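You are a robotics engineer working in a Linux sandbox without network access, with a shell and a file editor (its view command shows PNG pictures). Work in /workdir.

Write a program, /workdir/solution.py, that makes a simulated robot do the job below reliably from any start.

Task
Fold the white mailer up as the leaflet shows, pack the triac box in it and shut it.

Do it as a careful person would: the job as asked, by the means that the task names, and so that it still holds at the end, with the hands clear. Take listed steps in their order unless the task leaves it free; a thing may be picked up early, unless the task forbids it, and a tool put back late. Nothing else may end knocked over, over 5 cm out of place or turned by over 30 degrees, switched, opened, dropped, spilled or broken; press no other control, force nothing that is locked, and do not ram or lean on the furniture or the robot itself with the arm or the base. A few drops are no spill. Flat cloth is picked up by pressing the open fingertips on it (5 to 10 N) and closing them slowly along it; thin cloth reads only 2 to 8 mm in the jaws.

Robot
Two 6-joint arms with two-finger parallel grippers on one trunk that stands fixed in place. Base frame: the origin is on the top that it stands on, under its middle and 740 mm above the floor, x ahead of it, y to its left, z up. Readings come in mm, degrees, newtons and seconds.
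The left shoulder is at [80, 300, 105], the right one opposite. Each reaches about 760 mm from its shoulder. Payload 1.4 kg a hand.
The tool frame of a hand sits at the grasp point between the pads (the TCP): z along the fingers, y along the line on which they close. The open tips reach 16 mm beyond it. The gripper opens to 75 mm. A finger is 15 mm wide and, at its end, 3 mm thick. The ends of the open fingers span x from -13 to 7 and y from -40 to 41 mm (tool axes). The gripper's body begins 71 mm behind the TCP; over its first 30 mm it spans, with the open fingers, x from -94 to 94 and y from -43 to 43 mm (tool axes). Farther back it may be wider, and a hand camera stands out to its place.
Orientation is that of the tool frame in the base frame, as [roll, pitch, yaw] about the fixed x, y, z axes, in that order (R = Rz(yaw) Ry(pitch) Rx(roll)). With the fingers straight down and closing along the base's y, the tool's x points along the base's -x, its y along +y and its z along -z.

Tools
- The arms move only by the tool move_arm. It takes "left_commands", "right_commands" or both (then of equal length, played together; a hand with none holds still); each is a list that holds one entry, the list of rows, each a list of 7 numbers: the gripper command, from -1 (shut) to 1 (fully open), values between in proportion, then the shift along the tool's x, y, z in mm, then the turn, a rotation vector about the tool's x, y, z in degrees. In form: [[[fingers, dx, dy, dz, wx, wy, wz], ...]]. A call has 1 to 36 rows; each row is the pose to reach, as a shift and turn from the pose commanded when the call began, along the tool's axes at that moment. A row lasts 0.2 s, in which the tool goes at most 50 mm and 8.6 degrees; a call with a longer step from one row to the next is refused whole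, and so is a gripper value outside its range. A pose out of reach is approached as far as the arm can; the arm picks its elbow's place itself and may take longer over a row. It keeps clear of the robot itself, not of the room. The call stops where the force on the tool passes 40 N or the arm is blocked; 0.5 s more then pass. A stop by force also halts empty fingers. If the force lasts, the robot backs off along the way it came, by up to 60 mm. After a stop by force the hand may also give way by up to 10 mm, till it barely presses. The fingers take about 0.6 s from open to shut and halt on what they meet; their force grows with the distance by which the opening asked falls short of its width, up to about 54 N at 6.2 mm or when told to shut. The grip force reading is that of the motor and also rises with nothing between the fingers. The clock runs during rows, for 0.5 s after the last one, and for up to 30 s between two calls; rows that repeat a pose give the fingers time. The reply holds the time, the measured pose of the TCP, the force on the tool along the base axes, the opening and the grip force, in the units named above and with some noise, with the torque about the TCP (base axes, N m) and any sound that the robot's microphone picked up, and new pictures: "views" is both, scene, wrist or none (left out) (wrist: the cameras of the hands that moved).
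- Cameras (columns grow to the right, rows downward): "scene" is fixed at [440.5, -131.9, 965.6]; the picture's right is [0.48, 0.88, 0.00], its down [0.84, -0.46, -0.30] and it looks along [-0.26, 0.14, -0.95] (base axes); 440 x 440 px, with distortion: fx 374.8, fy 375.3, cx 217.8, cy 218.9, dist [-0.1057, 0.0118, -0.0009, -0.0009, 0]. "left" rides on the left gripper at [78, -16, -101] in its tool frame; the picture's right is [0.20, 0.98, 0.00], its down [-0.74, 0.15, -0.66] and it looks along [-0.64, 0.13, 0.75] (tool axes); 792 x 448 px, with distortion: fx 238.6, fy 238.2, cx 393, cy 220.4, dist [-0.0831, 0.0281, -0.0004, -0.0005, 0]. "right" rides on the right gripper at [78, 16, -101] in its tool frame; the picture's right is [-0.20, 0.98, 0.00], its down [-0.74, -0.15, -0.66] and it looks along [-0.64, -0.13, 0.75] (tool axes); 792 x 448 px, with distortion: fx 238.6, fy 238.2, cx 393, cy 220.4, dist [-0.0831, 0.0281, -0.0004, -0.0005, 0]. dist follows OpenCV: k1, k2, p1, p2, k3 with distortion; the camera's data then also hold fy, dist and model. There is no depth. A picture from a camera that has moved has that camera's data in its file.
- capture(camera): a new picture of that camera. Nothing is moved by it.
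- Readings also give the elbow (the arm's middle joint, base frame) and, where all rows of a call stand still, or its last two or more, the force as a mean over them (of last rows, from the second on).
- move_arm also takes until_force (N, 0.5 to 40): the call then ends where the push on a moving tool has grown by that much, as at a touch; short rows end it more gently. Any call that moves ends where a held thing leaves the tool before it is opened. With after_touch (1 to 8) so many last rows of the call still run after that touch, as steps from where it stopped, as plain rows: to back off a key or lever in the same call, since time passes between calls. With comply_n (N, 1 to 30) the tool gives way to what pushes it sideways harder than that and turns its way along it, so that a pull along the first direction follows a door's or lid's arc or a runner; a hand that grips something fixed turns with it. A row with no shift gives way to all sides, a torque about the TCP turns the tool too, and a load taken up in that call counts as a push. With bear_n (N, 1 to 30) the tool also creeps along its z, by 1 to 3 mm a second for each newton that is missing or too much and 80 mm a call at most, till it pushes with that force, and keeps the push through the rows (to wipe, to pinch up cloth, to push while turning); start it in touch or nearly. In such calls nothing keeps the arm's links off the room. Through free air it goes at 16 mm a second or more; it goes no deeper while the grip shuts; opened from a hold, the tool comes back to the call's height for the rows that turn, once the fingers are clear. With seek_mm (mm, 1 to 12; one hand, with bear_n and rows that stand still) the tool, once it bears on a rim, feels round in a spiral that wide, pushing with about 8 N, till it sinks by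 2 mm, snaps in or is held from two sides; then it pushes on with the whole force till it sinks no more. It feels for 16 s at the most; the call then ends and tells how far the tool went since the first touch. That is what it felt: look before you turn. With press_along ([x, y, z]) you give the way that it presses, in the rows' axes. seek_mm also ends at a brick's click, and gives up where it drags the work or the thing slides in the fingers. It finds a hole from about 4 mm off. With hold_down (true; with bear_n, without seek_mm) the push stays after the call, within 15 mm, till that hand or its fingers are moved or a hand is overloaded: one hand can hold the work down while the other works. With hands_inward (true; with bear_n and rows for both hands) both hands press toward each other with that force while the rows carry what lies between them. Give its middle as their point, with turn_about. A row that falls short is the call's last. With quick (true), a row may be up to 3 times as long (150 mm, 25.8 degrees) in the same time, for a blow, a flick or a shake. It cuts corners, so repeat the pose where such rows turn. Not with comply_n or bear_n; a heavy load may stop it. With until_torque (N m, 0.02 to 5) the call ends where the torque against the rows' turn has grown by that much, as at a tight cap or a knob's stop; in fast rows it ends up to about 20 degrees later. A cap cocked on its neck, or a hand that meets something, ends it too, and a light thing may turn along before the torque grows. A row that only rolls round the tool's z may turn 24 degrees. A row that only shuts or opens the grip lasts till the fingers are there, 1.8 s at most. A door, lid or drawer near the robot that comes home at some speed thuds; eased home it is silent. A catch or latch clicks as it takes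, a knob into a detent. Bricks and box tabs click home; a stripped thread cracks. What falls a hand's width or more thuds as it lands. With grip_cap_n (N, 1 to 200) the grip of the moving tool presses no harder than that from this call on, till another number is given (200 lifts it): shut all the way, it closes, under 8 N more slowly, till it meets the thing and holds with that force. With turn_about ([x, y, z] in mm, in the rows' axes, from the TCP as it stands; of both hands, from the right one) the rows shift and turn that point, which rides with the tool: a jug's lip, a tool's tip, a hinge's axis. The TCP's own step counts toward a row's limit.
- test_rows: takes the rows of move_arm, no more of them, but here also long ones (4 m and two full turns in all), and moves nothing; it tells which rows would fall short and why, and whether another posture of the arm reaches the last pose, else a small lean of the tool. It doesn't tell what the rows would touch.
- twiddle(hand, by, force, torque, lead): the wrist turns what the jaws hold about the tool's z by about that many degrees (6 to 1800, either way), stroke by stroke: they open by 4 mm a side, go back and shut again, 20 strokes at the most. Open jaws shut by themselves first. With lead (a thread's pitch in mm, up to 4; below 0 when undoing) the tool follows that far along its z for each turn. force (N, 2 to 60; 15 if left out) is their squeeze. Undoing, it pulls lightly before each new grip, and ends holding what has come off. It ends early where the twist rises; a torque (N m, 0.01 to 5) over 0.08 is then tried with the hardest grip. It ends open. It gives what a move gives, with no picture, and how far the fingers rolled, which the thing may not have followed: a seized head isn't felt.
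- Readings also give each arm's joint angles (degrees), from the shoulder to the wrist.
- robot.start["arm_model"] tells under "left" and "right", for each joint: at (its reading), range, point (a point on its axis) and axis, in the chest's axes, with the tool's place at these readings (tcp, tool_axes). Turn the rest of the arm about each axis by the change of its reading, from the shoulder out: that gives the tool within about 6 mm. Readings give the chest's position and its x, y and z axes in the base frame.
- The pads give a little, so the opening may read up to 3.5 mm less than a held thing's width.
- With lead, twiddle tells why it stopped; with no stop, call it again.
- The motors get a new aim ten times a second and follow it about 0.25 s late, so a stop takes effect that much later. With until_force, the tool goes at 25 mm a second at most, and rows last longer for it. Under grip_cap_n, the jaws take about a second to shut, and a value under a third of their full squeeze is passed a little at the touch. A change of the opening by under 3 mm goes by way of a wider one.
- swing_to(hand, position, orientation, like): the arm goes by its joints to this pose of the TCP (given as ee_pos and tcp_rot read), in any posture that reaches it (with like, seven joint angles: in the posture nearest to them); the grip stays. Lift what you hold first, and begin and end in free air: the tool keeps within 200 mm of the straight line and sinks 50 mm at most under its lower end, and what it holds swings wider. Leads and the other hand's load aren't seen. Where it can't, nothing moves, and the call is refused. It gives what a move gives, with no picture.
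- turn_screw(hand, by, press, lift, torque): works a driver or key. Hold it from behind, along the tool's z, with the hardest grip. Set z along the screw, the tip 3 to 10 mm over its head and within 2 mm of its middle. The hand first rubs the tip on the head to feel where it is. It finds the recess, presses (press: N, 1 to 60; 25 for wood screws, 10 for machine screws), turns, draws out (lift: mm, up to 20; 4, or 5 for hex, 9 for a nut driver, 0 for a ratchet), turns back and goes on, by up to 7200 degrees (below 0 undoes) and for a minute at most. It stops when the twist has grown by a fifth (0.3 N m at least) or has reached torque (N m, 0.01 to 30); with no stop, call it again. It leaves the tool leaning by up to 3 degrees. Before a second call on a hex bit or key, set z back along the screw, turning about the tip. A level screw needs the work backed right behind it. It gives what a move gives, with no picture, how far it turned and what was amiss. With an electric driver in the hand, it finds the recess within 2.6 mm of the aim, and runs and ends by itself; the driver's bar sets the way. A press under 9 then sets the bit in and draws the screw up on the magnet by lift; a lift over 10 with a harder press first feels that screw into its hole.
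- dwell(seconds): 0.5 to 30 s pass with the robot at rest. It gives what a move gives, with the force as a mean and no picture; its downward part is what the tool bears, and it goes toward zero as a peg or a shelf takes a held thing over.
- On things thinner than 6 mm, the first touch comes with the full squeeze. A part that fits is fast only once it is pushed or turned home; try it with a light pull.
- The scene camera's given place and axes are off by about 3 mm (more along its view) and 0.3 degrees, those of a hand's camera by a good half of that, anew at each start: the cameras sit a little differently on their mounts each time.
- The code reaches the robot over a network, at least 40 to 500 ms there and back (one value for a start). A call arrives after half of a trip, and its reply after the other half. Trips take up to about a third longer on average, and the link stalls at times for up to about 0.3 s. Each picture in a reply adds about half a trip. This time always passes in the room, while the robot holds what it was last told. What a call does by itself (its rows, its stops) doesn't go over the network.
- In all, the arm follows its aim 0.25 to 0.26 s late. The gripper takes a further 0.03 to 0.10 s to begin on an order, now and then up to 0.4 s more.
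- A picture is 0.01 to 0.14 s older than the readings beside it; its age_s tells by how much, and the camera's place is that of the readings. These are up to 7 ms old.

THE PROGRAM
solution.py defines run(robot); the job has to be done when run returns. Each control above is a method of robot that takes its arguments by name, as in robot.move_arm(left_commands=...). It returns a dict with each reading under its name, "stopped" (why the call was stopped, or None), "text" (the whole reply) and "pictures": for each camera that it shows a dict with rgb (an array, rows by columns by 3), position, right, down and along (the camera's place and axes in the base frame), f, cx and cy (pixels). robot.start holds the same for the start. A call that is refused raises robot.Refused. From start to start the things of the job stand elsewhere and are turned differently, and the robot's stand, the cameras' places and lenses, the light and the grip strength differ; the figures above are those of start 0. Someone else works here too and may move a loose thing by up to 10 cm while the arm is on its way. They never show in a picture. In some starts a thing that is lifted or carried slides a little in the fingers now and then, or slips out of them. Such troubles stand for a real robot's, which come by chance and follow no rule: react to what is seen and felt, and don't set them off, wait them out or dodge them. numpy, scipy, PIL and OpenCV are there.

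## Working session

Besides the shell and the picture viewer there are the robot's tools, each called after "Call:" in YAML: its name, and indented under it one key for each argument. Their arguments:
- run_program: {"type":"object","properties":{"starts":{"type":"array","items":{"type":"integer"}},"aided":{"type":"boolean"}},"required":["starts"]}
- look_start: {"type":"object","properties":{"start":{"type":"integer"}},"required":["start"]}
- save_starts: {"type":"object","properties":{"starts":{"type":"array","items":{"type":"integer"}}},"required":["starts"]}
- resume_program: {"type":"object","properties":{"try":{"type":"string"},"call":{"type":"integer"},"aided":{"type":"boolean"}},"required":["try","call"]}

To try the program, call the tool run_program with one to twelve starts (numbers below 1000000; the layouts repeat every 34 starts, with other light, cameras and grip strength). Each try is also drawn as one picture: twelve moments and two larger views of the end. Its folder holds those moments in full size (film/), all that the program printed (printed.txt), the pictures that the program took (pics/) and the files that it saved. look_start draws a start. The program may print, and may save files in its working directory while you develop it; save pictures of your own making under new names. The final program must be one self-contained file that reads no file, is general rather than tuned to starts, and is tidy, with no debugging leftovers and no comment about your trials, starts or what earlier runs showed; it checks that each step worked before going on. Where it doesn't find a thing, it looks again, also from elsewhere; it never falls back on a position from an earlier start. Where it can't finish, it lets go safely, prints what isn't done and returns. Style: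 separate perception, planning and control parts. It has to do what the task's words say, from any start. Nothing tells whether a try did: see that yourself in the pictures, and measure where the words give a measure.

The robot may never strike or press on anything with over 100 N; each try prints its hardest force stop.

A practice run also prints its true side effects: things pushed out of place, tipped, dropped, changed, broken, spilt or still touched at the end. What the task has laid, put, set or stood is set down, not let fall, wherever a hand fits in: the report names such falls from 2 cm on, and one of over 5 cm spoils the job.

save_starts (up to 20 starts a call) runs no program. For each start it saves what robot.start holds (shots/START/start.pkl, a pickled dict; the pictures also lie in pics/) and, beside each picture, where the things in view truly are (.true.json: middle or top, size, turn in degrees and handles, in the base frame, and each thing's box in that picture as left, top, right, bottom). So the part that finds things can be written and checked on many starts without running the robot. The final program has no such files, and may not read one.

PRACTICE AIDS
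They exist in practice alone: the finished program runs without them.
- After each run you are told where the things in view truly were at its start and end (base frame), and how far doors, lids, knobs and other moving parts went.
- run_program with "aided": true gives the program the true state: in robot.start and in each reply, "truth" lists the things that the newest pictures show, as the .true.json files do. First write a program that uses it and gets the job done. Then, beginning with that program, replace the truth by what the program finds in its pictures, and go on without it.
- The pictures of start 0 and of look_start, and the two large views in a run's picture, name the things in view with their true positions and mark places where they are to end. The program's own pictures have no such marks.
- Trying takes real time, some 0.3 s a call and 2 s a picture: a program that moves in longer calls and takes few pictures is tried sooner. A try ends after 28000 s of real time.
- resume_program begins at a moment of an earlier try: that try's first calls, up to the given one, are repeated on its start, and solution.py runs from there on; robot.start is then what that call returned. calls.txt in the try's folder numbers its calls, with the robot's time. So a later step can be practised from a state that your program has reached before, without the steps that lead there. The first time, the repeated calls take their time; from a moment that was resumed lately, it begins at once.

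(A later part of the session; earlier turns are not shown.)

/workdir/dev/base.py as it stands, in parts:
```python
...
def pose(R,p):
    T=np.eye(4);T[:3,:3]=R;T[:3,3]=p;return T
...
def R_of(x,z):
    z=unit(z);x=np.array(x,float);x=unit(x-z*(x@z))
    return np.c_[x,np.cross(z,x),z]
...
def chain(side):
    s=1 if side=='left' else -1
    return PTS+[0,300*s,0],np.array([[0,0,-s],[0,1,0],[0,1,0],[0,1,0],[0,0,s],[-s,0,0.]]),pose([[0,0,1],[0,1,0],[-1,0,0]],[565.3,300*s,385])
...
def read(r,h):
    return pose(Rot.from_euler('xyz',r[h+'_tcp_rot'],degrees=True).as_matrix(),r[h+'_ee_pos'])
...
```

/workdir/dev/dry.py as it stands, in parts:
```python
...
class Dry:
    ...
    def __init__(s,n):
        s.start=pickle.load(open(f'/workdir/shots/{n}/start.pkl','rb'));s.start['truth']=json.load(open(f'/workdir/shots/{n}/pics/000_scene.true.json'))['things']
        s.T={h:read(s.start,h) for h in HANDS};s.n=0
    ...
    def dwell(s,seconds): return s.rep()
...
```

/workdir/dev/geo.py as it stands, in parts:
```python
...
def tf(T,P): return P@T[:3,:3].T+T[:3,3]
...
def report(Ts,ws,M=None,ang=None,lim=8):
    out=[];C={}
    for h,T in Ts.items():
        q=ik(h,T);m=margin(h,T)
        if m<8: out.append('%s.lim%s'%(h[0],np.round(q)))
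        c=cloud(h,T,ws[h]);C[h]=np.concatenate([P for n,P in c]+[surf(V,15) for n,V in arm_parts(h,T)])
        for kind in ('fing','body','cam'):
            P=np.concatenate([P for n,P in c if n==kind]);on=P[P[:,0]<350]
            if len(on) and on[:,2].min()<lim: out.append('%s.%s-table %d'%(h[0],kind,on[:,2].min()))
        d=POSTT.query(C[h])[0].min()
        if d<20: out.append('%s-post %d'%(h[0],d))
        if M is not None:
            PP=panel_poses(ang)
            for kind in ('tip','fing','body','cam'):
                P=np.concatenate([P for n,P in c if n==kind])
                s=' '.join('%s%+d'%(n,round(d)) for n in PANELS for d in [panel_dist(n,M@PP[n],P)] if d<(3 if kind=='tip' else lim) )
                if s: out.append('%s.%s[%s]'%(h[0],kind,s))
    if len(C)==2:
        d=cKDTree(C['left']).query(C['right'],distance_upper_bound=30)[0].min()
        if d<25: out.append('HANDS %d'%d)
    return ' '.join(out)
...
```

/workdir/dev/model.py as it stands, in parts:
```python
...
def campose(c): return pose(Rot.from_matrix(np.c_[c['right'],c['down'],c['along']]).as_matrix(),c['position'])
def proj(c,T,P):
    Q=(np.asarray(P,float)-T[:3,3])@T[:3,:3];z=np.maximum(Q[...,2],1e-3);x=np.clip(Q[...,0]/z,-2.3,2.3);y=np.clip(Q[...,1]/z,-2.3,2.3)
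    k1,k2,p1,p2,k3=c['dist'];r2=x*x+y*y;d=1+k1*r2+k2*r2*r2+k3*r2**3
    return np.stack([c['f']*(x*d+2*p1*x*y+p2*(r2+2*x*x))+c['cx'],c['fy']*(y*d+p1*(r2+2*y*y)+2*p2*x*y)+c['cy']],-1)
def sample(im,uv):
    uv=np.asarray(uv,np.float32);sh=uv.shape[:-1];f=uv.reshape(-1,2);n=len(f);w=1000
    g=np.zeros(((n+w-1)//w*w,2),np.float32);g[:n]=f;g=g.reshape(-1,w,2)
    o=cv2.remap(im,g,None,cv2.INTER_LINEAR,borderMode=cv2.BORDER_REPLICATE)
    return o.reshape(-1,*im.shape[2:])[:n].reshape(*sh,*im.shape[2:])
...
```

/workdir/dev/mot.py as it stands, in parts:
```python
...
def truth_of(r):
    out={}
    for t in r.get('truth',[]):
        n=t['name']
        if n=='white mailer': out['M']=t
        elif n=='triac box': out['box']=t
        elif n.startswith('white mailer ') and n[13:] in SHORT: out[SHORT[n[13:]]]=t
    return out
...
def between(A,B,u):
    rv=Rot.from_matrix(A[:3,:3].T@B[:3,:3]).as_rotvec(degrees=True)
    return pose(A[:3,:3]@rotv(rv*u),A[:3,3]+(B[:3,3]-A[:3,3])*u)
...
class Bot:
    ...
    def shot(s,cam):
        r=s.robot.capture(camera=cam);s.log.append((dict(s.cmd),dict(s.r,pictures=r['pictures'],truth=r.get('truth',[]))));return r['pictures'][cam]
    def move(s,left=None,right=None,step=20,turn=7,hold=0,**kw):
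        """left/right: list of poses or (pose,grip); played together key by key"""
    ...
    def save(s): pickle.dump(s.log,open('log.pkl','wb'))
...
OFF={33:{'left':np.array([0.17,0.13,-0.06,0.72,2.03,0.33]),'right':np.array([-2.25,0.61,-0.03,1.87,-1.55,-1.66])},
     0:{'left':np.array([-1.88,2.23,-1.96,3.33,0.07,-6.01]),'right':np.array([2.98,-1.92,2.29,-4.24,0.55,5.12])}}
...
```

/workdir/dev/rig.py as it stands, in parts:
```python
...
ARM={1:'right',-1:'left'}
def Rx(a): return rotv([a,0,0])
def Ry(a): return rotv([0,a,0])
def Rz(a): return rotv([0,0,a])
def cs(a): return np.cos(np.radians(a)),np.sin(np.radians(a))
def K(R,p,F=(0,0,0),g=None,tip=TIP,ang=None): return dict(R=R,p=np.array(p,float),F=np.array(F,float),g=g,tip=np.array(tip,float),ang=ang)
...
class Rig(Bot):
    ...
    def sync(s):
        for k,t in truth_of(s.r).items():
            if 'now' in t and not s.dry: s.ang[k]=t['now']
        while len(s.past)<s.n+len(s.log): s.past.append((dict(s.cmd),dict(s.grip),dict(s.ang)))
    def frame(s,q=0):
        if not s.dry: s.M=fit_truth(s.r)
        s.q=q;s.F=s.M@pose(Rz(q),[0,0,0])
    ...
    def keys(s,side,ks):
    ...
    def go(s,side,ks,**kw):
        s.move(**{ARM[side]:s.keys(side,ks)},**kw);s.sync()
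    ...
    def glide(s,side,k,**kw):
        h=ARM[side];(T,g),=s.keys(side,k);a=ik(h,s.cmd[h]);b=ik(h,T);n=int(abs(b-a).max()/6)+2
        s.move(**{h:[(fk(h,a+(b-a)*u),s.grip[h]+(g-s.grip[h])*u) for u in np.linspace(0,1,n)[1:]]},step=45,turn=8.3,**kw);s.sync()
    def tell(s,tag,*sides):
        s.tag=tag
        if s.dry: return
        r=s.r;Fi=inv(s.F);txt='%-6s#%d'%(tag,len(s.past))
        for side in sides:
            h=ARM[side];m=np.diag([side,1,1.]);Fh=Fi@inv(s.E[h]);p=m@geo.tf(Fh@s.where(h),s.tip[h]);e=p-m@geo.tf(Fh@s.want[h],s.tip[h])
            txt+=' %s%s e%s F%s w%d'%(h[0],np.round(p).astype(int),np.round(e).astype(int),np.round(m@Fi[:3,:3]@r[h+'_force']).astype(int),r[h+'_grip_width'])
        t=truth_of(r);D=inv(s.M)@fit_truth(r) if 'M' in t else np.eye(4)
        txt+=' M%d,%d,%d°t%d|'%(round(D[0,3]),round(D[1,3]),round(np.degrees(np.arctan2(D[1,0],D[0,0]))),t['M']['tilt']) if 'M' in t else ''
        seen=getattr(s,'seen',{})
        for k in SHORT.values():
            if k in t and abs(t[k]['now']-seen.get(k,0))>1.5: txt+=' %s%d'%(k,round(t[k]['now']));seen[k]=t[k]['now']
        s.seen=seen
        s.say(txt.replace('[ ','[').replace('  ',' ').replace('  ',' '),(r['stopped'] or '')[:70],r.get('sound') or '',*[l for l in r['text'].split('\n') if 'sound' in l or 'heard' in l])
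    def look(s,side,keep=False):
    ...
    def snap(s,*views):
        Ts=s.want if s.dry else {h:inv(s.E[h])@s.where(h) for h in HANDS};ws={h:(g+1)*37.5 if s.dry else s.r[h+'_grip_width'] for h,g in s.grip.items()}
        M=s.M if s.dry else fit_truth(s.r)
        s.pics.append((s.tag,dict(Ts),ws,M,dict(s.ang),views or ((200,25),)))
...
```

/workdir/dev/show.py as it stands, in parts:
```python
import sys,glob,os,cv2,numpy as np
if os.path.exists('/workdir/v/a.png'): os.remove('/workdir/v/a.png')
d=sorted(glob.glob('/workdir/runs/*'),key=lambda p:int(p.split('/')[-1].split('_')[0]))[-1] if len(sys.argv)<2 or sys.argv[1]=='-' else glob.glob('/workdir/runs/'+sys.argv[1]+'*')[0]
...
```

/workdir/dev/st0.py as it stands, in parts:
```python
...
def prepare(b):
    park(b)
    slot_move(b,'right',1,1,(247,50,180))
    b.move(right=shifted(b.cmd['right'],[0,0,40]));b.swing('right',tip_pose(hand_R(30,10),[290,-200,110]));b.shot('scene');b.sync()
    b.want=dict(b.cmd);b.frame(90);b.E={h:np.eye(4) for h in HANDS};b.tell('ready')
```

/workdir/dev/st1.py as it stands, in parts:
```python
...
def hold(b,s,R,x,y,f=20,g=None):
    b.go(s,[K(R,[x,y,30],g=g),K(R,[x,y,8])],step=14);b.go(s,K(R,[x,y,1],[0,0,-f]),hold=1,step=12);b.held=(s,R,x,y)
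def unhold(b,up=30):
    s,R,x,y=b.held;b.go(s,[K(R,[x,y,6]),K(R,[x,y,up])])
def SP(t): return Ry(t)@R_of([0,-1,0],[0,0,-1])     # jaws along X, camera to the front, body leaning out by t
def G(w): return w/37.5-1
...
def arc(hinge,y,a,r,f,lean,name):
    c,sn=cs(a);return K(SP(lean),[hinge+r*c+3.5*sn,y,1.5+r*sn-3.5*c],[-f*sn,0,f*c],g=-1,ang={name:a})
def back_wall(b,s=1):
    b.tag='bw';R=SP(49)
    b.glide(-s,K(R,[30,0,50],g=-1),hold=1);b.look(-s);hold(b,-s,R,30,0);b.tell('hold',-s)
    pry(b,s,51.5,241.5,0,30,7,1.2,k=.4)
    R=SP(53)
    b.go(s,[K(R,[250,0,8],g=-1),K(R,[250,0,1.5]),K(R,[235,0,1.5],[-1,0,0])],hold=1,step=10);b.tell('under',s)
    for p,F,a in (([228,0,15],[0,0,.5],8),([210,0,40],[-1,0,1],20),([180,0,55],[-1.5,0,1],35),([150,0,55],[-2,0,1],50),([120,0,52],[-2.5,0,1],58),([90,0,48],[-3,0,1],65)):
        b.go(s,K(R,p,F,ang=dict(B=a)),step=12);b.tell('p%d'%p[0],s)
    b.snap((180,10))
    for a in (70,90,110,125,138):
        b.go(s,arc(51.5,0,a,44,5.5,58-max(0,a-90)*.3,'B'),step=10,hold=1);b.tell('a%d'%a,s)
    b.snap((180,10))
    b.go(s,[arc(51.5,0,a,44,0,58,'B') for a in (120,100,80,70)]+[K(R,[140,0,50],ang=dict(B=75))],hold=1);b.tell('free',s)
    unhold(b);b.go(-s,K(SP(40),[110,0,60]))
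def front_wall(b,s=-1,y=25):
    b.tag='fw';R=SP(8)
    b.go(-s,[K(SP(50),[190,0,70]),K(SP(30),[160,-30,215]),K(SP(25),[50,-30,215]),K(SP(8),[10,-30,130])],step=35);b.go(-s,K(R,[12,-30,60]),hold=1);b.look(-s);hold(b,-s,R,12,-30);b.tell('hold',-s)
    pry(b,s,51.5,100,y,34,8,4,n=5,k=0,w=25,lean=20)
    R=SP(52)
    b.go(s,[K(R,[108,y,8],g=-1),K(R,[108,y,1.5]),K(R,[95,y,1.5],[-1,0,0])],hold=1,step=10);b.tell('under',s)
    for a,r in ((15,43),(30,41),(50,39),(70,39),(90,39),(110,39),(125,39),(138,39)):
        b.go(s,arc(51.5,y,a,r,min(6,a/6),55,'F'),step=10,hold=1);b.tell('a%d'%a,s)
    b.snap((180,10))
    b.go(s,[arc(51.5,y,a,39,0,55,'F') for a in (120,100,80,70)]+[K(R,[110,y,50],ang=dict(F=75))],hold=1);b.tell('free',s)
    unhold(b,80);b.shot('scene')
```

```bash
cd /workdir; cat > dev/env.py <<'E'
from rig import *
import re
from scipy.optimize import differential_evolution
D=pickle.load(open(sorted(glob.glob('/workdir/runs/*/env.pkl'))[-1],'rb'))[:69]
H=[];Fr=[]
for n,(TR,Ts,txt) in enumerate(D):
    m=re.search(r'\(row (\d+): the arm would meet the other arm; short by ([\d.]+)',txt)
    if m:
        i=int(m[1])-1;H.append(inv(TR)@between(Ts[i],Ts[i-1],min(1,float(m[2])/8)));Fr+=[inv(TR)@T for T in Ts[max(0,i-8):i]]
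    elif 'every' in txt: Fr+=[inv(TR)@T for T in Ts[-12:]]
H=np.array(H);Fr=np.array(Fr)
def dist(Ts,P,Q): 
    W=np.einsum('nij,kj->nki',Ts[:,:3,:3],Q)+Ts[:,None,:3,3];return np.linalg.norm(W[:,:,None]-P,axis=3).min((1,2))
P=np.array([[-44,0,z] for z in range(-60,-220,-10)],float)
print(np.sort(dist(H,P,P)).astype(int));print(np.sort(dist(Fr,P,P)).astype(int)[:30])
for T,d in zip(H,dist(H,P,P)): print(int(d),(T[:3,3]).astype(int),(T[:3,:3]@[1,0,0]*10).astype(int),(T[:3,:3]@[0,0,1]*10).astype(int),end=' | ')
E
cd dev; python env.py | sed 's/  */ /g' | cut -c1-1500; python - <<'E'
import pickle,glob
D=pickle.load(open(sorted(glob.glob('/workdir/runs/*/env.pkl'))[-1],'rb'))
for i in (0,1,2,4,7,12): print(D[i][2][:230])
E
```

```text
[ 37 40 47 49 55 56 57 57 65 65 78 80 81 82 85 85 86 91 91 92 93 93 97 99 102 110 113 114 115 116 117 121 130 138]
[39 40 41 44 44 46 46 46 47 48 48 49 50 50 51 52 53 53 54 55 55 55 55 56 56 56 56 57 58 58]
85 [-61 -14 6] [ 9 0 -1] [ 1 -8 5] | 47 [ 1 2 -18] [ 9 0 -2] [ 1 -7 6] | 99 [ 3 87 -36] [5 6 4] [ 3 -6 6] | 114 [32 35 -8] [ 2 -8 -5] [ 2 -4 8] | 102 [ 11 85 -12] [ 9 0 -3] [ 3 -2 8] | 57 [-32 30 -13] [2 5 8] [ 0 -8 5] | 113 [-14 90 22] [ 9 0 -3] [ 3 -2 9] | 121 [-26 107 -47] [3 6 6] [ 0 -7 6] | 91 [ 36 88 -25] [5 8 3] [ 3 -5 7] | 91 [ 20 54 -45] [9 0 0] [ 0 -5 8] | 110 [ 30 105 -42] [3 8 4] [ 1 -5 8] | 81 [ 28 48 -40] [3 6 6] [ 0 -7 6] | 138 [ 46 144 -26] [3 9 2] [ 1 -3 9] | 65 [ 28 8 -24] [3 5 7] [ 0 -8 5] | 78 [-51 -5 -28] [ 4 -4 -7] [ 0 -8 5] | 57 [-49 1 29] [5 5 6] [ 2 -8 5] | 116 [ 8 91 19] [9 0 0] [ 0 -3 9] | 92 [-26 63 9] [ 9 0 -2] [ 2 -3 9] | 65 [-51 -6 -26] [9 0 0] [ 0 -7 6] | 86 [-10 48 22] [9 0 0] [ 0 -5 8] | 115 [-22 42 -37] [ 2 -5 -7] [ 1 -7 6] | 85 [ 0 51 6] [9 0 0] [ 0 -5 8] | 55 [9 6 5] [ 9 2 -3] [ 3 -6 6] | 37 [-28 -30 -35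] [9 0 0] [ 0 -9 4] | 49 [23 7 25] [4 5 6] [ 3 -8 4] | 40 [-39 -12 -24] [4 2 8] [ 1 -9 2] | 80 [34 41 18] [3 7 6] [ 0 -6 7] | 130 [-63 51 -14] [ 3 -6 -6] [ 0 -6 7] | 97 [-53 -24 17] [ 3 -5 -7] [ 0 -8 5] | 93 [ 3 -16 7] [ 2 -3 -8] [ 4 -7 4] | 56 [-39 -13 -27] [ 4 -7 -3] [-3 -5 7] | 117 [-32 32 20] [-5 -5 -5] [-6 -1 7] | 93 [ 10 33 -15] [ 8 -2 5] [-5 -5 5] | 82 [ 21 -18 0] [ 6 -1 7] [-7 -4 5] | 
left hand would fall short: row 31, 32, 33, 34, 35 (row 31: the arm would meet the other arm; short by 6.0 mm and 0.0 degrees; no clear posture reaches the last pose from here; it does with the tool turned by [-15.0, 0.0, 2.0] deg
left hand would fall short: row 29, 30, 31, 32, 33, 34, 35 (row 29: the arm would meet the other arm; short by 9.0 mm and 0.0 degrees; no clear posture reaches the last pose from here; it does with the tool turned by [-30.0, 0.0, 
left hand would fall short: row 12, 13, 14, 15, 16, 17, 18, 19, 20, 21, 22, 23, 24, 25, 26, 27, 28, 29 (row 12: the arm would meet the other arm; short by 9.0 mm and 0.0 degrees; no clear posture reaches the last pose from here)
left hand would fall short: row 17, 18, 19, 20, 21, 22, 23, 24, 25, 26, 27, 28, 29, 30, 31, 32, 33, 34, 35 (row 17: the arm would meet the other arm; short by 5.0 mm and 0.0 degrees; no clear posture reaches the last pose from her
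left hand would fall short: row 15, 16, 17, 18, 19, 20, 21, 22, 23, 24, 25, 26, 27, 28, 29, 30, 31, 32, 33, 34, 35 (row 15: the arm would meet the other arm; short by 4.0 mm and 0.0 degrees; no clear posture reaches the last pose 
left hand would fall short: row 10, 11, 12, 13, 14, 15, 16, 17, 18, 19, 20, 21, 22, 23, 24, 25, 26, 27, 28, 29, 30, 31, 32, 33, 34, 35 (row 10: the arm would meet the other arm; short by 11.0 mm and 0.0 degrees; no clear posture r
```

```bash
cd /workdir; cat > dev/env.py <<'E'
from rig import *
import re
from scipy.optimize import differential_evolution
D=pickle.load(open(sorted(glob.glob('/workdir/runs/*/env.pkl'))[-1],'rb'))[:69]
H=[];Fr=[]
for n,(TR,Ts,txt) in enumerate(D):
    m=re.search(r'\(row (\d+): the arm would meet the other arm; short by ([\d.]+)',txt)
    if m:
        i=int(m[1])-1;H.append((TR,between(Ts[i],Ts[i-1],min(1,float(m[2])/8))));Fr+=[(TR,T) for T in Ts[max(0,i-8):i]]
    elif 'every' in txt: Fr+=[(TR,T) for T in Ts[-12:]]
def pts(h,T):
    q=ik(h,T);P,A,_=chain(h);_,L=fk(h,q,True);J=[geo.tf(L[i],P[i]) for i in range(6)]
    return np.array(J[2:]+[geo.tf(T,np.array(p,float)) for p in ([-44,0,-90],[0,0,-90],[0,0,-130],[0,0,-166],[78,0,-101])])
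N=['el','J4','J5','J6','b90','z90','z130','z166','cam']
def M(S): return np.array([np.linalg.norm(pts('right',a)[:,None]-pts('left',b),axis=2) for a,b in S])
A=M(H);B=M(Fr);lo=B.min(0)
print(N);print(lo.astype(int));print(((A<lo+6).sum(0)))
print(np.sort((A-lo).min((1,2))).astype(int))
E
cd dev; python env.py
```

```text
['el', 'J4', 'J5', 'J6', 'b90', 'z90', 'z130', 'z166', 'cam']
[[435 343 354 353 336 353 355 355 275]
 [267 144 150 148 147 138 139 136 105]
 [279 140 129 117 101  89  90 105  57]
 [277 148 124 104  82  64  80 105  42]
 [280 158 117  90  64  41  71 104  27]
 [262 136 109  85  58  29  67  92  11]
 [250 133 104  82  68  45  60  86  29]
 [244 136 107  95  87  76  74  85  42]
 [188  91  71  44  38  23  38  59  11]]
[[2 1 1 2 1 3 1 0 1]
 [2 4 1 2 1 0 1 1 2]
 [0 3 3 4 4 1 1 1 1]
 [0 4 5 4 4 1 1 1 3]
 [0 3 2 3 2 0 0 0 1]
 [0 0 0 0 0 0 1 1 0]
 [0 0 0 0 1 0 1 1 2]
 [1 1 0 0 2 1 1 1 1]
 [0 0 1 1 1 0 0 1 0]]
[-3 -2 -1 -1 -1  0  0  0  0  0  0  0  0  0  0  0  0  0  0  2  2  3  4  4  5  8 10 12 16 19 27 28 29 35]
```

```bash
cd /workdir/dev; cat >> env.py <<'E'
def seg(h,T):
    p=pts(h,T);u=np.linspace(0,1,8)[:,None];return np.concatenate([a+(b-a)*u for a,b in ((p[0],p[1]),(p[1],p[2]),(p[2],p[3]))])
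def dd(a,b): return np.linalg.norm(seg('right',a)[:,None]-seg('left',b),axis=2).min()
print(np.sort([dd(*x) for x in H]).astype(int));print(np.sort([dd(*x) for x in Fr]).astype(int)[:25])
L=pickle.load(open('/workdir/runs/022_start33/log.pkl','rb'))
for i in range(57,62): c=L[i][0];print(i+1,int(dd(c['right'],c['left'])),np.linalg.norm(pts('right',c['right'])[:,None]-pts('left',c['left']),axis=2).astype(int)[1:4,1:4].ravel(),geo.report(c,{'left':25,'right':0}))
E
python env.py | tail -8
```

```text
[-3 -2 -1 -1 -1  0  0  0  0  0  0  0  0  0  0  0  0  0  0  2  2  3  4  4  5  8 10 12 16 19 27 28 29 35]
[102 104 107 109 110 112 113 113 116 116 120 120 122 123 125 125 128 132 135 138 141 141 143 143 146 150 151 153 158 158 162 173 173 181]
[104 105 106 107 107 109 110 112 112 112 112 113 113 114 115 115 115 117 118 118 118 119 119 120 120]
58 183 [201 197 191 231 203 184 252 214 191] r.fing-table -26
59 181 [202 195 186 234 203 182 255 216 191] r.fing-table -26
60 177 [202 192 182 235 203 180 257 216 190] r.fing-table -26
61 175 [201 189 178 237 202 179 260 217 190] r.fing-table -26
62 172 [201 187 174 238 202 178 261 217 190] r.fing-table -26
```

```bash
cd /workdir/dev; cat > /tmp/e.py <<'E'
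import sys; sys.path.insert(0,'/workdir/dev')
from model import *
import pickle
ims=[]
for n in list(range(0,34,3))+[31,32,29]:
    s=pickle.load(open(f'/workdir/shots/{n}/start.pkl','rb'));acc=np.zeros((210,300,3),np.uint8)
    X,Y=np.meshgrid(np.linspace(550,-290,210),np.linspace(600,-600,300),indexing='ij');P=np.stack([X,Y,0*X],-1)
    for cam in ('scene',):
        c=s['pictures'][cam];T=campose(c);uv=proj(c,T,P);H,W=c['rgb'].shape[:2];ok=(uv>0).all(-1)&(uv<[W,H]).all(-1)
        acc[ok]=sample(c['rgb'],uv)[ok][:,::-1]
    for x in (300,350): acc[int((550-x)/840*209),::4]=(0,0,255)
    cv2.putText(acc,str(n),(3,18),0,.6,(0,255,255),2);ims.append(acc)
cv2.imwrite('/workdir/v/a.png',np.vstack([np.hstack(ims[i:i+5]) for i in (0,5,10)]))
E
python /tmp/e.py
```

```text
(no output)
```

View /workdir/v/a.png

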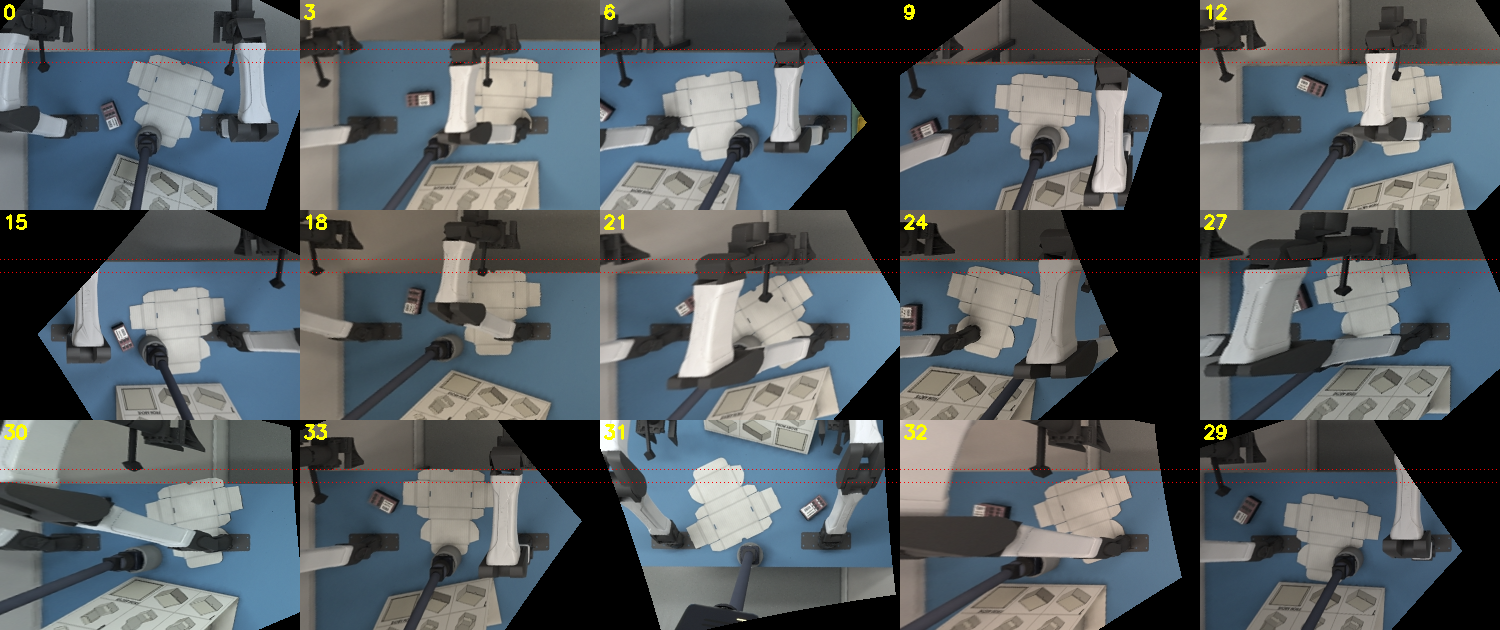

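```bash
cd /workdir/dev; python - <<'E'
s=open('st1.py').read()
a=s.index('def back_wall')
s=s[:a]+'''def back_wall(b,s=1):
    b.tag='bw';R=SP(49)
    b.glide(-s,K(R,[30,0,50],g=-1),hold=1);b.look(-s);hold(b,-s,R,30,0);b.tell('hold',-s)
    R=SP(57);y=98
    b.glide(s,K(R,[205,y,30],g=-1),hold=1);b.look(s)
    b.go(s,[K(R,[205,y,-22]),K(R,[172,y,-22])],hold=1,step=12);b.tell('under',s)
    for a in (10,25,42): b.go(s,K(R,[51.5+118*cs(a)[0],y,118*cs(a)[1]],ang=dict(B=a*.65+3,L=a*.55)),step=12);b.tell('w%d'%a,s)
    b.go(s,[K(R,[51.5+118*cs(a)[0],y,118*cs(a)[1]],ang=dict(B=a*.6,L=a*.5)) for a in (25,10)]+[K(R,[215,y,10],ang=dict(B=8,L=5)),K(SP(52),[262,y,10])],step=20);b.tell('set',s)
    R=SP(52)
    b.go(s,[K(R,[262,0,8]),K(R,[228,0,8])],step=20);b.tell('under',s)
    for p,F,a in (([210,0,35],[-1,0,1],20),([180,0,55],[-1.5,0,1],35),([150,0,55],[-2,0,1],50),([120,0,52],[-2.5,0,1],58),([90,0,48],[-3,0,1],65)):
        b.go(s,K(R,p,F,ang=dict(B=a)),step=12);b.tell('p%d'%p[0],s)
    for a in (70,90,110,125,138):
        b.go(s,arc(51.5,0,a,44,5.5,55-max(0,a-90)*.3,'B'),step=10,hold=1);b.tell('a%d'%a,s)
    b.snap((180,10))
    b.go(s,[arc(51.5,0,a,44,0,55,'B') for a in (120,100,80,70)]+[K(R,[140,0,50],ang=dict(B=75))],hold=1);b.tell('free',s)
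    unhold(b);b.go(-s,K(SP(45),[130,30,50]))
def front_wall(b,s=-1):
    b.tag='fw';R=SP(8)
    b.go(-s,[K(SP(50),[190,0,70]),K(SP(33),[160,-30,215]),K(SP(27),[50,-30,215]),K(SP(12),[15,-30,130])],step=35);b.go(-s,K(R,[10,-15,60]),hold=1);b.look(-s);hold(b,-s,R,10,-15);b.tell('hold',-s)
    R=SP(55);y=72
    b.go(s,K(R,[120,y,25]),hold=1);b.look(s);b.go(s,[K(R,[120,y,-18]),K(R,[89,y,-18])],hold=1,step=12);b.tell('under',s)
    for a,y in ((0,72),(15,72),(30,68),(50,48),(70,28),(90,25),(110,25),(125,25),(138,25)):
        b.go(s,arc(51.5,y,a,38,min(6,1+a/6),55,'F'),step=10,hold=1);b.tell('a%d'%a,s)
    b.snap((180,10))
    b.go(s,[arc(51.5,y,a,39,0,55,'F') for a in (120,100,80,70)]+[K(R,[110,y,50],ang=dict(F=75))],hold=1);b.tell('free',s)
    unhold(b,80);b.shot('scene');b.sync();b.tell('done')
'''
open('st1.py','w').write(s)
s=open('st0.py').read().replace("(247,50,180)","(295,50,180)");open('st0.py','w').write(s)
s=open('geo.py').read().replace("P[:,0]<350","P[:,0]<352");open('geo.py','w').write(s)
E
cd ..; cat > solution.py <<'E'
import sys; sys.path.insert(0,'/workdir/dev')
from st1 import *
from st0 import *
def run(robot):
    b=Rig(robot,OFF[33])
    if b.dry: b.M=pose(Rz(89),[248,-7,0])
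    try:
        prepare(b);back_wall(b);front_wall(b)
    finally: b.save()
E
python dev/dry.py 33
```

```text
bw [30  0  1] l.fing[base+7 F+7]
hold [172  98 -22] l.fing[base+7 F+7] r.fing[lw+3]
w42 [215  98  10] l.fing[base+7 F+7]
a125 [21  0 34] l.fing[base+7 F+7] l.body[L+3 T+3 lw+4]
a138 [33  0 41] l.fing[base+7 F+7]
fw [160 -30 215] r.lim[20. -3. 90. 80. 59. 23.] cmd:r.lim
fw [ 10 -15  30] r.body[L+8]
fw [ 10 -15   8] r.body[L+4 lw+4]
hold [ 89  72 -18] l.fing[F+3 lfe+6] r.body[L+3 lw+3]
under [90 72 -2] r.body[L+3 lw+3]
```

Call:
run_program:
  starts: [33]
  aided: true

```text
start 33: the program ran to its end; ended at 122 s after 62 calls; force stops 0; side effects: none; picture: runs/024_start33/film.png
truly, at the start (base frame, mm): white mailer middle [252.0, -7.0, 2.0], turned 89.0 degrees; triac box middle [228.0, 252.0, 14.0], turned -118.0 degrees; white mailer inside top [248.0, -7.0, 3.0], turned 89.0 degrees; white mailer right inner wall middle [256.0, 159.0, 2.0], turned to 0.0 degrees (shut 90.0, open 0.0); white mailer left inner wall middle [248.0, -174.0, 2.0], turned to 0.0 degrees (shut 90.0, open 0.0); white mailer left front ear middle [324.0, -116.0, 2.0], turned to -0.0 degrees (shut 90.0, open 0.0); white mailer right front ear middle [329.0, 98.0, 2.0], turned to -0.0 degrees (shut 90.0, open 0.0); white mailer left wall top middle [249.0, -147.0, 2.0], turned to -0.0 degrees (shut 90.0, open 0.0); white mailer right wall top middle [256.0, 132.0, 2.0], turned to 0.0 degrees (shut 90.0, open 0.0); white mailer left outer wall middle [249.0, -120.0, 2.0], turned to -0.0 degrees (shut 90.0, open 0.0); white mailer right outer wall middle [255.0, 105.0, 2.0], turned to -0.0 degrees (shut 90.0, open 0.0); white mailer left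 back ear middle [175.0, -112.0, 2.0], turned to 0.0 degrees (shut 90.0, open 0.0); white mailer right back ear middle [181.0, 102.0, 2.0], turned to 0.0 degrees (shut 90.0, open 0.0); white mailer front wall middle [327.0, -9.0, 2.0], turned to 0.0 degrees (shut 90.0, open 0.0); white mailer right lid wing middle [104.0, 91.0, 2.0], turned to 0.0 degrees (shut 90.0, open 0.0); white mailer left lid wing middle [99.0, -98.0, 2.0], turned to 0.0 degrees (shut 90.0, open 0.0)
truly, at the end (base frame, mm): white mailer middle [294.0, 55.0, 2.0], turned -178.0 degrees; triac box middle [230.0, 361.0, 14.0], turned 180.0 degrees; white mailer inside top [295.0, 51.0, 3.0], turned -178.0 degrees; white mailer lid middle [298.0, -25.0, 94.0], turned to 16.2 degrees (shut 90.0, open 0.0); white mailer front wall middle [292.0, 114.0, 24.0], turned to 69.7 degrees (shut 90.0, open 0.0); white mailer back wall middle [297.0, -7.0, 23.0], turned to 65.1 degrees (shut 90.0, open 0.0); white mailer right lid wing middle [204.0, -28.0, 96.0], turned to 0.0 degrees (shut 90.0, open 0.0); white mailer left front ear middle [399.0, 119.0, 23.0], turned to -1.0 degrees (shut 90.0, open 0.0); white mailer tuck flap middle [298.0, -35.0, 164.0], turned to -0.8 degrees (shut 90.0, open 0.0); white mailer right back ear middle [190.0, -10.0, 22.0], turned to 0.0 degrees (shut 90.0, open 0.0); white mailer left lid wing middle [392.0, -21.0, 96.0], turned to 1.2 degrees (shut 90.0, open 0.0); white mailer right outer wall middle [182.0, 50.0, 2.0], turned to 0.0 degrees (shut 90.0, open 0.0); white mailer right front ear middle [185.0, 110.0, 23.0], turned to -1.0 degrees (shut 90.0, open 0.0); white mailer left back ear middle [404.0, -2.0, 22.0], turned to 0.0 degrees (shut 90.0, open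 0.0); white mailer right wall top middle [155.0, 49.0, 2.0], turned to -0.0 degrees (shut 90.0, open 0.0); white mailer left outer wall middle [407.0, 59.0, 1.0], turned to -0.3 degrees (shut 90.0, open 0.0)
truly, parts that move: white mailer right inner wall turns from 90 (shut) to 0 (open) degrees: 0 at the start, 0 to 0 on the way, -0 at the end; white mailer left inner wall turns from 90 (shut) to 0 (open) degrees: 0 at the start, 0 to 0 on the way, -0 at the end; white mailer left front ear turns from 90 (shut) to 0 (open) degrees: -0 at the start, -1 to -0 on the way, -1 at the end; white mailer right front ear turns from 90 (shut) to 0 (open) degrees: -0 at the start, -1 to -0 on the way, -1 at the end; white mailer left wall top turns from 90 (shut) to 0 (open) degrees: -0 at the start, -0 to -0 on the way, -0 at the end; white mailer right wall top turns from 90 (shut) to 0 (open) degrees: 0 at the start, 0 to 0 on the way, -0 at the end; white mailer left outer wall turns from 90 (shut) to 0 (open) degrees: -0 at the start, -0.3 to -0 on the way, -0.3 at the end; white mailer right outer wall turns from 90 (shut) to 0 (open) degrees: -0 at the start, -0 to -0 on the way, 0 at the end
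```

```bash
cd /workdir; ./o; grep -h 'out of reach' $(ls -d runs/* | sort -V | tail -1)/replies.txt | cut -c1-200
```

```text
01:28:41
look right 168 195 [ 3.  -0.6 -0.2]
slot [85.4  1.2  1.2]
M [294, 55, 2] y-178.0 t0 |
ready #17 M0,0,0°t0|  
look left 156 167 [-0.5 -0.6 -1.2]
hold #21 l[34 0 0] e[4 0 -1] F[0 -1 21] w0 M0,0,0°t0|  
look right 140 203 [-4.5 -8.6 -2.9]
under #24 r[173 98 -24] e[1 0 -2] F[0 1 -1] w0 M0,0,0°t0|  
w10 #25 r[170 99 13] e[3 1 -7] F[1 1 -2] w0 M0,0,0°t0| B8 L5 lw2  
w25 #26 r[162 100 38] e[ 4 2 -11] F[2 1 -2] w0 M0,0,0°t0| B16 L10 lw5  
w42 #27 r[145 101 69] e[ 6 3 -10] F[3 1 -1] w0 M0,0,0°t0| B30  
set #28 r[259 96 11] e[-3 -2 1] F[0 -1 0] w0 M0,0,0°t0| B10 L1 lw1  
under #29 r[229 -1 6] e[1 -1 -2] F[1 1 0] w0 M0,0,0°t0|  
p210 #30 r[213 1 37] e[3 1 2] F[2 0 -1] w0 M0,0,0°t0| B15 L3  
p180 #31 r[182 1 61] e[2 1 6] F[5 0 2] w0 M0,0,0°t0| B23 L10 T2  
p150 #32 r[147 0 67] e[-3 0 12] F[3 1 2] w0 M0,0,0°t0| B18 L31  
p120 #33 r[124 0 63] e[4 0 11] F[12 -2 7] w0 M0,0,0°t0| L42 T-8  
p90 #34 r[90 2 51] e[0 2 3] F[5 0 1] w0 M0,0,0°t0| B42 L30 T-1  
a70 #35 r[64 3 55] e[-6 3 14] F[5 1 1] w0 M0,0,0°t0| B71 L23  
a90 #36 r[49 3 58] e[-6 3 12] F[4 -1 0] w0 M0,0,0°t0| B86  
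a110 #37 r[31 3 55] e[-9 3 11] F[3 -1 3] w0 M0,0,0°t0| B106  
a125 #38 r[20 3 51] e[-9 3 11] F[3 1 3] w0 M0,0,0°t0| B119 L22  
a138 #39 r[12 3 44] e[-9 3 11] F[0 1 4] w0 M0,0,0°t0| B130 L16  
free #40 r[140 -3 47] e[0 -3 -3] F[0 0 -1] w0 M0,0,0°t0| B66  
look right 96 128 [ 2.2 -2.3 -0.3]
hold #47 r[14 -17 0] e[4 -2 -1] F[-1 -1 19] w0 M0,0,0°t0|  
look left 114 143 [-0.2  1.8 -2.5]
under #50 l[89 72 -18] e[0 0 0] F[1 1 -1] w0 M0,0,0°t0|  
a0 #51 l[90 72 -6] e[1 0 -4] F[-1 -1 -2] w0 M0,0,0°t0| F6  
a15 #52 l[89 72 4] e[0 0 -4] F[1 0 -6] w0 M0,0,0°t0| F15  
a30 #53 l[83 71 20] e[-3 3 2] F[1 1 -6] w0 M0,0,0°t0| F35  
a50 #54 l[80 60 29] e[1 12 1] F[4 4 -3] w0 M0,0,0°t0| F46  
a70 #55 l[69 43 37] e[1 15 1] F[4 3 -3] w0 M0,0,0°t0| F65  
a90 #56 l[54 31 40] e[-1 6 1] F[3 0 0] w0 M0,0,0°t0| F88  
a110 #57 l[42 31 39] e[0 6 0] F[3 0 2] w0 M0,0,0°t0| F107  
a125 #58 l[32 30 35] e[0 5 0] F[4 1 4] w0 M0,1,0°t0| F122  
a138 #59 l[26 31 30] e[0 6 0] F[3 2 5] w0 M0,1,0°t0| F135  
free #60 l[110 24 48] e[0 -1 -2] F[0 0 0] w0 M0,1,0°t0| F70  
done #62 M0,1,0°t0|  
```

```bash
cd /workdir; cat > solution.py <<'E'
import sys; sys.path.insert(0,'/workdir/dev')
from st1 import *
def run(robot):
    b=Rig(robot,OFF[33],(24,60));s=-1;y=25
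    try:
        b.frame(90);b.look(s)
        def wait(t): b.r=robot.dwell(seconds=t);b.log.append((dict(b.cmd),b.r));b.sync()
        def ang(): return round(truth_of(b.r)['F']['now'],1)
        b.say(ang());wait(5);b.say(ang())
        for top,f,t in ((138,6,0),(138,6,0),(138,6,8),(148,6,0),(148,9,0),(158,9,0),(165,10,0),(165,10,8)):
            b.go(s,[arc(51.5,y,a,38,ff,55,'F') for a,ff in ((70,0),(90,2),(110,4),(125,5),(top,f))],step=10,hold=1);a0=ang();b.tell('top',s)
            if t: wait(t)
            a1=ang();b.go(s,[arc(51.5,y,a,39,0,55,'F') for a in (125,110,90,70,60)],hold=1);a2=ang();wait(2);b.say('=>',top,f,t,a0,a1,a2,ang())
    finally: b.save()
E
```

```text
(no output)
```

Call:
resume_program:
  try: "024_start33"
  call: 60
  aided: true

```text
start 33: the program ran to its end; ended at 207 s after 28 calls; force stops 0; side effects: mailer is still touched; picture: runs/025_start33/film.png
truly, at the start (base frame, mm): white mailer middle [252.0, -7.0, 2.0], turned 89.0 degrees; triac box middle [228.0, 252.0, 14.0], turned -118.0 degrees; white mailer inside top [248.0, -7.0, 3.0], turned 89.0 degrees; white mailer right inner wall middle [256.0, 159.0, 2.0], turned to 0.0 degrees (shut 90.0, open 0.0); white mailer left inner wall middle [248.0, -174.0, 2.0], turned to 0.0 degrees (shut 90.0, open 0.0); white mailer left front ear middle [324.0, -116.0, 2.0], turned to -0.0 degrees (shut 90.0, open 0.0); white mailer right front ear middle [329.0, 98.0, 2.0], turned to -0.0 degrees (shut 90.0, open 0.0); white mailer left wall top middle [249.0, -147.0, 2.0], turned to -0.0 degrees (shut 90.0, open 0.0); white mailer right wall top middle [256.0, 132.0, 2.0], turned to 0.0 degrees (shut 90.0, open 0.0); white mailer left outer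 wall middle [249.0, -120.0, 2.0], turned to -0.0 degrees (shut 90.0, open 0.0); white mailer right outer wall middle [255.0, 105.0, 2.0], turned to -0.0 degrees (shut 90.0, open 0.0); white mailer left back ear middle [175.0, -112.0, 2.0], turned to 0.0 degrees (shut 90.0, open 0.0); white mailer right back ear middle [181.0, 102.0, 2.0], turned to 0.0 degrees (shut 90.0, open 0.0); white mailer front wall middle [327.0, -9.0, 2.0], turned to 0.0 degrees (shut 90.0, open 0.0); white mailer right lid wing middle [104.0, 91.0, 2.0], turned to 0.0 degrees (shut 90.0, open 0.0); white mailer left lid wing middle [99.0, -98.0, 2.0], turned to 0.0 degrees (shut 90.0, open 0.0)
truly, at the end (base frame, mm): white mailer middle [294.0, 51.0, 1.0], turned -178.0 degrees; triac box middle [230.0, 360.0, 14.0], turned 180.0 degrees; white mailer inside top [295.0, 47.0, 3.0], turned -178.0 degrees; white mailer front wall middle [293.0, 103.0, 25.0], turned to 87.7 degrees (shut 90.0, open 0.0); white mailer back wall middle [296.0, -11.0, 23.0], turned to 65.6 degrees (shut 90.0, open 0.0); white mailer left front ear middle [399.0, 111.0, 24.0], turned to -13.7 degrees (shut 90.0, open 0.0); white mailer right outer wall middle [182.0, 48.0, 2.0], turned to 0.0 degrees (shut 90.0, open 0.0); white mailer lid middle [297.0, -29.0, 94.0], turned to 14.7 degrees (shut 90.0, open 0.0); white mailer right back ear middle [189.0, -13.0, 22.0], turned to 0.0 degrees (shut 90.0, open 0.0); white mailer right front ear middle [187.0, 106.0, 24.0], turned to -13.7 degrees (shut 90.0, open 0.0); white mailer right wall top middle [155.0, 47.0, 2.0], turned to -0.0 degrees (shut 90.0, open 0.0); white mailer right lid wing middle [203.0, -32.0, 96.0], turned to 0.0 degrees (shut 90.0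, open 0.0); white mailer left outer wall middle [407.0, 54.0, 1.0], turned to -0.3 degrees (shut 90.0, open 0.0); white mailer left back ear middle [403.0, -7.0, 22.0], turned to 0.0 degrees (shut 90.0, open 0.0); white mailer left lid wing middle [391.0, -26.0, 96.0], turned to 1.1 degrees (shut 90.0, open 0.0); white mailer left wall top middle [434.0, 54.0, 1.0], turned to -0.0 degrees (shut 90.0, open 0.0)
truly, parts that move: white mailer right inner wall turns from 90 (shut) to 0 (open) degrees: 0 at the start, 0 to 0 on the way, -0 at the end; white mailer left inner wall turns from 90 (shut) to 0 (open) degrees: 0 at the start, 0 to 0 on the way, -0 at the end; white mailer left front ear turns from 90 (shut) to 0 (open) degrees: -0 at the start, -29.2 to -0 on the way, -13.7 at the end; white mailer right front ear turns from 90 (shut) to 0 (open) degrees: -0 at the start, -29.2 to 0.1 on the way, -13.7 at the end; white mailer left wall top turns from 90 (shut) to 0 (open) degrees: -0 at the start, -0 to -0 on the way, -0 at the end; white mailer right wall top turns from 90 (shut) to 0 (open) degrees: 0 at the start, 0 to 0 on the way, -0 at the end; white mailer left outer wall turns from 90 (shut) to 0 (open) degrees: -0 at the start, -0.3 to -0 on the way, -0.3 at the end; white mailer right outer wall turns from 90 (shut) to 0 (open) degrees: -0 at the start, -0 to 0.1 on the way, 0 at the end
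```

```bash
cd /workdir; ./o
```

```text
01:35:14
look left 102 136 [-0.7  0.9 -2.9]
69.8
69.8
top #63 l[27 25 29] e[2 0 -1] F[5 1 4] w0 M0,0,0°t0| F136 B66 L15 lfe-2 rfe-2  
=> 138 6 0 135.7 135.7 73.9 73.9
top #66 l[28 24 28] e[2 -1 -1] F[5 0 6] w0 M0,0,0°t0|  
=> 138 6 0 135.5 135.5 76.2 76.2
top #69 l[27 26 29] e[2 1 -1] F[3 2 5] w0 M0,1,0°t0|  
=> 138 6 8 135.8 135.6 80.6 80.6
top #73 l[26 25 27] e[5 0 2] F[6 1 6] w0 M0,1,0°t0| F138 lfe-7 rfe-7  
=> 148 6 0 138.2 138.2 81.2 81.2
top #76 l[25 24 26] e[4 -1 1] F[5 1 8] w0 M0,1,-1°t0| lfe-10 rfe-10  
=> 148 9 0 139.7 139.7 81.9 81.9
top #79 l[24 25 24] e[6 0 5] F[6 -1 12] w0 M0,2,-1°t0| F142 lfe-16 rfe-16  
=> 158 9 0 142.4 142.4 83.1 83.1
top #82 l[22 25 22] e[6 0 7] F[7 0 12] w0 M0,2,-1°t0| F145 lfe-23 rfe-23  
=> 165 10 0 145.2 145.2 84.6 84.6
top #85 l[22 23 21] e[6 -2 6] F[7 0 13] w0 M0,2,-1°t0| lfe-27 rfe-27  
=> 165 10 8 146.4 147.0 87.7 87.7
```

```bash
cd /workdir/dev; python - <<'E'
s=open('st1.py').read()
a=s.index("    for a in (10,25,42)");e=s.index("    b.snap((180,10))\n    b.go(s,[arc(51.5,0,a,44,0")
s=s[:a]+'''    b.go(s,[K(R,[51.5+118*cs(a)[0],y,118*cs(a)[1]],1.5*np.array([-cs(a)[1],0,cs(a)[0]]),ang=dict(B=a*.95,L=min(12,a*.5))) for a in (10,25,42,60,76)],step=14);b.tell('wing',s)
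    R=SP(55)
    for p,F in (([72,50,80],[-2.5,-2,0]),([66,0,42],[-4,-2,0])): b.go(s,K(R,p,F),step=12);b.tell('slide',s)
    for a,f in ((90,4),(110,4.5),(125,5),(138,6),(150,8)):
        b.go(s,arc(51.5,0,a,39,f,55-max(0,a-90)*.3,'B'),step=10);b.ang['L']=b.ang['L'] if not b.dry else min(5,135-a);b.tell('a%d'%a,s)
    b.wait(15);b.tell('dwell',s,-s)
'''+s[e:]
s=s.replace("[arc(51.5,0,a,44,0,55,'B') for a in (120,100,80,70)]+[K(R,[140,0,50],ang=dict(B=75))]","[arc(51.5,0,a,39,0,55,'B') for a in (130,110,90,75)]+[K(R,[140,0,50],ang=dict(B=85,L=0))]")
s=s.replace("(125,25),(138,25)):\n        b.go(s,arc(51.5,y,a,38,min(6,1+a/6),55,'F'),step=10,hold=1);b.tell('a%d'%a,s)","(125,25),(138,25),(158,25)):\n        b.go(s,arc(51.5,y,a,38,9 if a>140 else min(5,1+a/6),55,'F'),step=10)\n    b.wait(15);b.tell('dwell',s,-s)")
s=s.replace("for a in (120,100,80,70)]+[K(R,[110,y,50],ang=dict(F=75))]","for a in (130,110,90,75)]+[K(R,[110,y,50],ang=dict(F=85))]")
s=s.replace("b.tag='fw';R=SP(8)","b.tag='fw';R=SP(3)").replace("K(SP(12),[15,-30,130])],step=35);b.go(-s,K(R,[10,-15,60]),hold=1);b.look(-s);hold(b,-s,R,10,-15)","K(SP(20),[-15,-30,200]),K(SP(5),[-5,-30,120])],step=35);b.go(-s,K(R,[2,-15,60]),hold=1);b.look(-s);hold(b,-s,R,2,-15)")
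s=s.replace("unhold(b,80);b.shot('scene');b.sync();b.tell('done')","unhold(b,80);b.go(s,K(SP(30),[230,0,90]));b.shot('scene');b.sync();b.tell('done')")
open('st1.py','w').write(s)
s=open('rig.py').read()
s=s.replace("    def tell(s","    def wait(s,t):\n        if not s.dry: s.r=s.robot.dwell(seconds=t);s.log.append((dict(s.cmd),s.r));s.sync()\n    def tell(s")
open('rig.py','w').write(s)
E
cat > st2.py <<'E'
from st1 import *
def HR(t,l=0): return Rx(l)@Ry(t)@R_of([1,0,0],[0,0,-1])    # jaws along Y, camera outward, body leaning out by t and to the front by l
GRIP=(40,-52.5,26)
def take(b,s):
    b.tag='take';x,y,z=GRIP;R=HR(40)
    b.glide(s,K(R,[x,y,75],g=G(30)),hold=1);b.look(s)
    b.go(s,K(R,[x,y,z]),hold=1,step=14);b.go(s,K(R,[x,y,z],g=-1),hold=3);b.tell('take',s)
def carry(b,s,goal,up=8):
    x,y,z=GRIP;R=HR(40);M0=b.M;y0=np.degrees(np.arctan2(M0[1,0],M0[0,0]));d=(goal[2]-y0+180)%360-180;n=int(abs(d)/8)+3;ks=[]
    for u,h in [(0,up)]+[(u,up) for u in np.linspace(0,1,n)[1:]]+[(1,0)]:
        b.M=b.F=pose(Rz(y0+d*u),M0[:3,3]+(np.r_[goal[:2],0]-M0[:3,3])*u);ks+=b.keys(s,K(R,[x,y,z+h]))
    b.move(**{ARM[s]:ks},step=12,hold=1);b.sync();b.tell('carry',s)
E
cd ..; cat > solution.py <<'E'
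import sys; sys.path.insert(0,'/workdir/dev')
from st2 import *
def run(robot):
    b=Rig(robot,OFF[33],(24,17))
    if b.dry: b.M=pose(Rz(180),[295,50,0])
    try:
        b.frame(90);back_wall(b);front_wall(b);b.frame(0);b.go(1,K(HR(15),[20,-20,110]));take(b,1);b.snap((200,30));carry(b,1,(235,-30,270));b.snap((200,30));b.shot('scene');b.sync();b.tell('end')
    finally: b.save()
E
python dev/dry.py 33
```

```text
bw [30  0  1] l.fing[base+7 F+7]
hold [172  98 -22] l.fing[base+7 F+7] r.fing[lw+3]
under [139  98  79] l.fing[base+7 F+7]
a125 [25  0 30] l.fing[base+7 F+7] l.body[L+3 T+3 lw+4]
a138 [19  0 24] l.fing[base+7 F+7 L+6 lw+6] l.body[L-1 T-1 lw-1] l.cam[T-1]
dwell [29  0 34] l.fing[base+7 F+7]
dwell [65  0 38] l.fing[base+7 F+7] r.fing[L+8] r.body[L-1 T+7 lw-1]
dwell [140   0  50] l.fing[base+7 F+7]
fw [160 -30 215] r.lim[20. -3. 90. 80. 59. 23.] cmd:r.lim
fw [  2 -15   8] r.body[L+8 lw+8]
hold [ 89  72 -18] l.fing[F+3 lfe+6] r.body[L+7 lw+7]
under [90 72 -2] r.body[L+7 lw+7]
under [42 25 38] r.body[L+7 lw+7] HANDS 23 cmd:HANDS 13
under [18 25 19] r.fing[F+4] r.body[L+7 lw+7] HANDS 13 cmd:HANDS 14
dwell [29 25 34] r.body[L+7 lw+7] HANDS 16 cmd:HANDS 5
dwell [55 25 40] r.body[L+7 lw+7]
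take [ 40 -52  26] r.fing[F-1]
take [ 40 -52  34] r-post 19 r.fing[F+0] cmd:r-post 19
take [ 40 -52  34] r.fing[F+0]
```

```bash
cd /workdir/dev; python - <<'E'
s=open('st1.py').read()
s=s.replace("9 if a>140 else min(5,1+a/6),55,'F')","9 if a>140 else min(5,1+a/6),55 if a<110 else 62,'F')").replace("arc(51.5,y,a,39,0,55,'F') for a in (130","arc(51.5,y,a,39,0,62 if a>100 else 55,'F') for a in (130")
s=s.replace("K(R,[2,-15,60]),hold=1);b.look(-s);hold(b,-s,R,2,-15)","K(R,[4,-25,60]),hold=1);b.look(-s);hold(b,-s,R,4,-25)")
open('st1.py','w').write(s)
s=open('st2.py').read()
s=s.replace("def take(b,s):\n    b.tag='take';x,y,z=GRIP;R=HR(40)","def take(b,s,t=40):\n    b.tag='take';x,y,z=GRIP;R=b.R=HR(t)").replace("x,y,z=GRIP;R=HR(40);M0","x,y,z=GRIP;R=b.R;M0")
open('st2.py','w').write(s)
E
cd ..; sed -i 's/take(b,1);/take(b,1,15);/' solution.py; python dev/dry.py 33 | tail -9
```

```text
hold [ 89  72 -18] l.fing[F+3 lfe+6] r.body[L+5]
under [90 72 -2] r.body[L+5]
under [42 25 38] r.body[L+5] cmd:HANDS 16
under [33 25 35] r.body[L+5] HANDS 23 cmd:HANDS 10
under [18 25 19] r.fing[F+6] r.body[L+5] HANDS 20 cmd:HANDS 19
dwell [29 25 34] r.body[L+5] HANDS 22 cmd:HANDS 8
dwell [41 25 39] r.body[L+5] cmd:HANDS 20
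dwell [55 25 40] r.body[L+5]
take [ 40 -52  26] r.fing[F-1]
```

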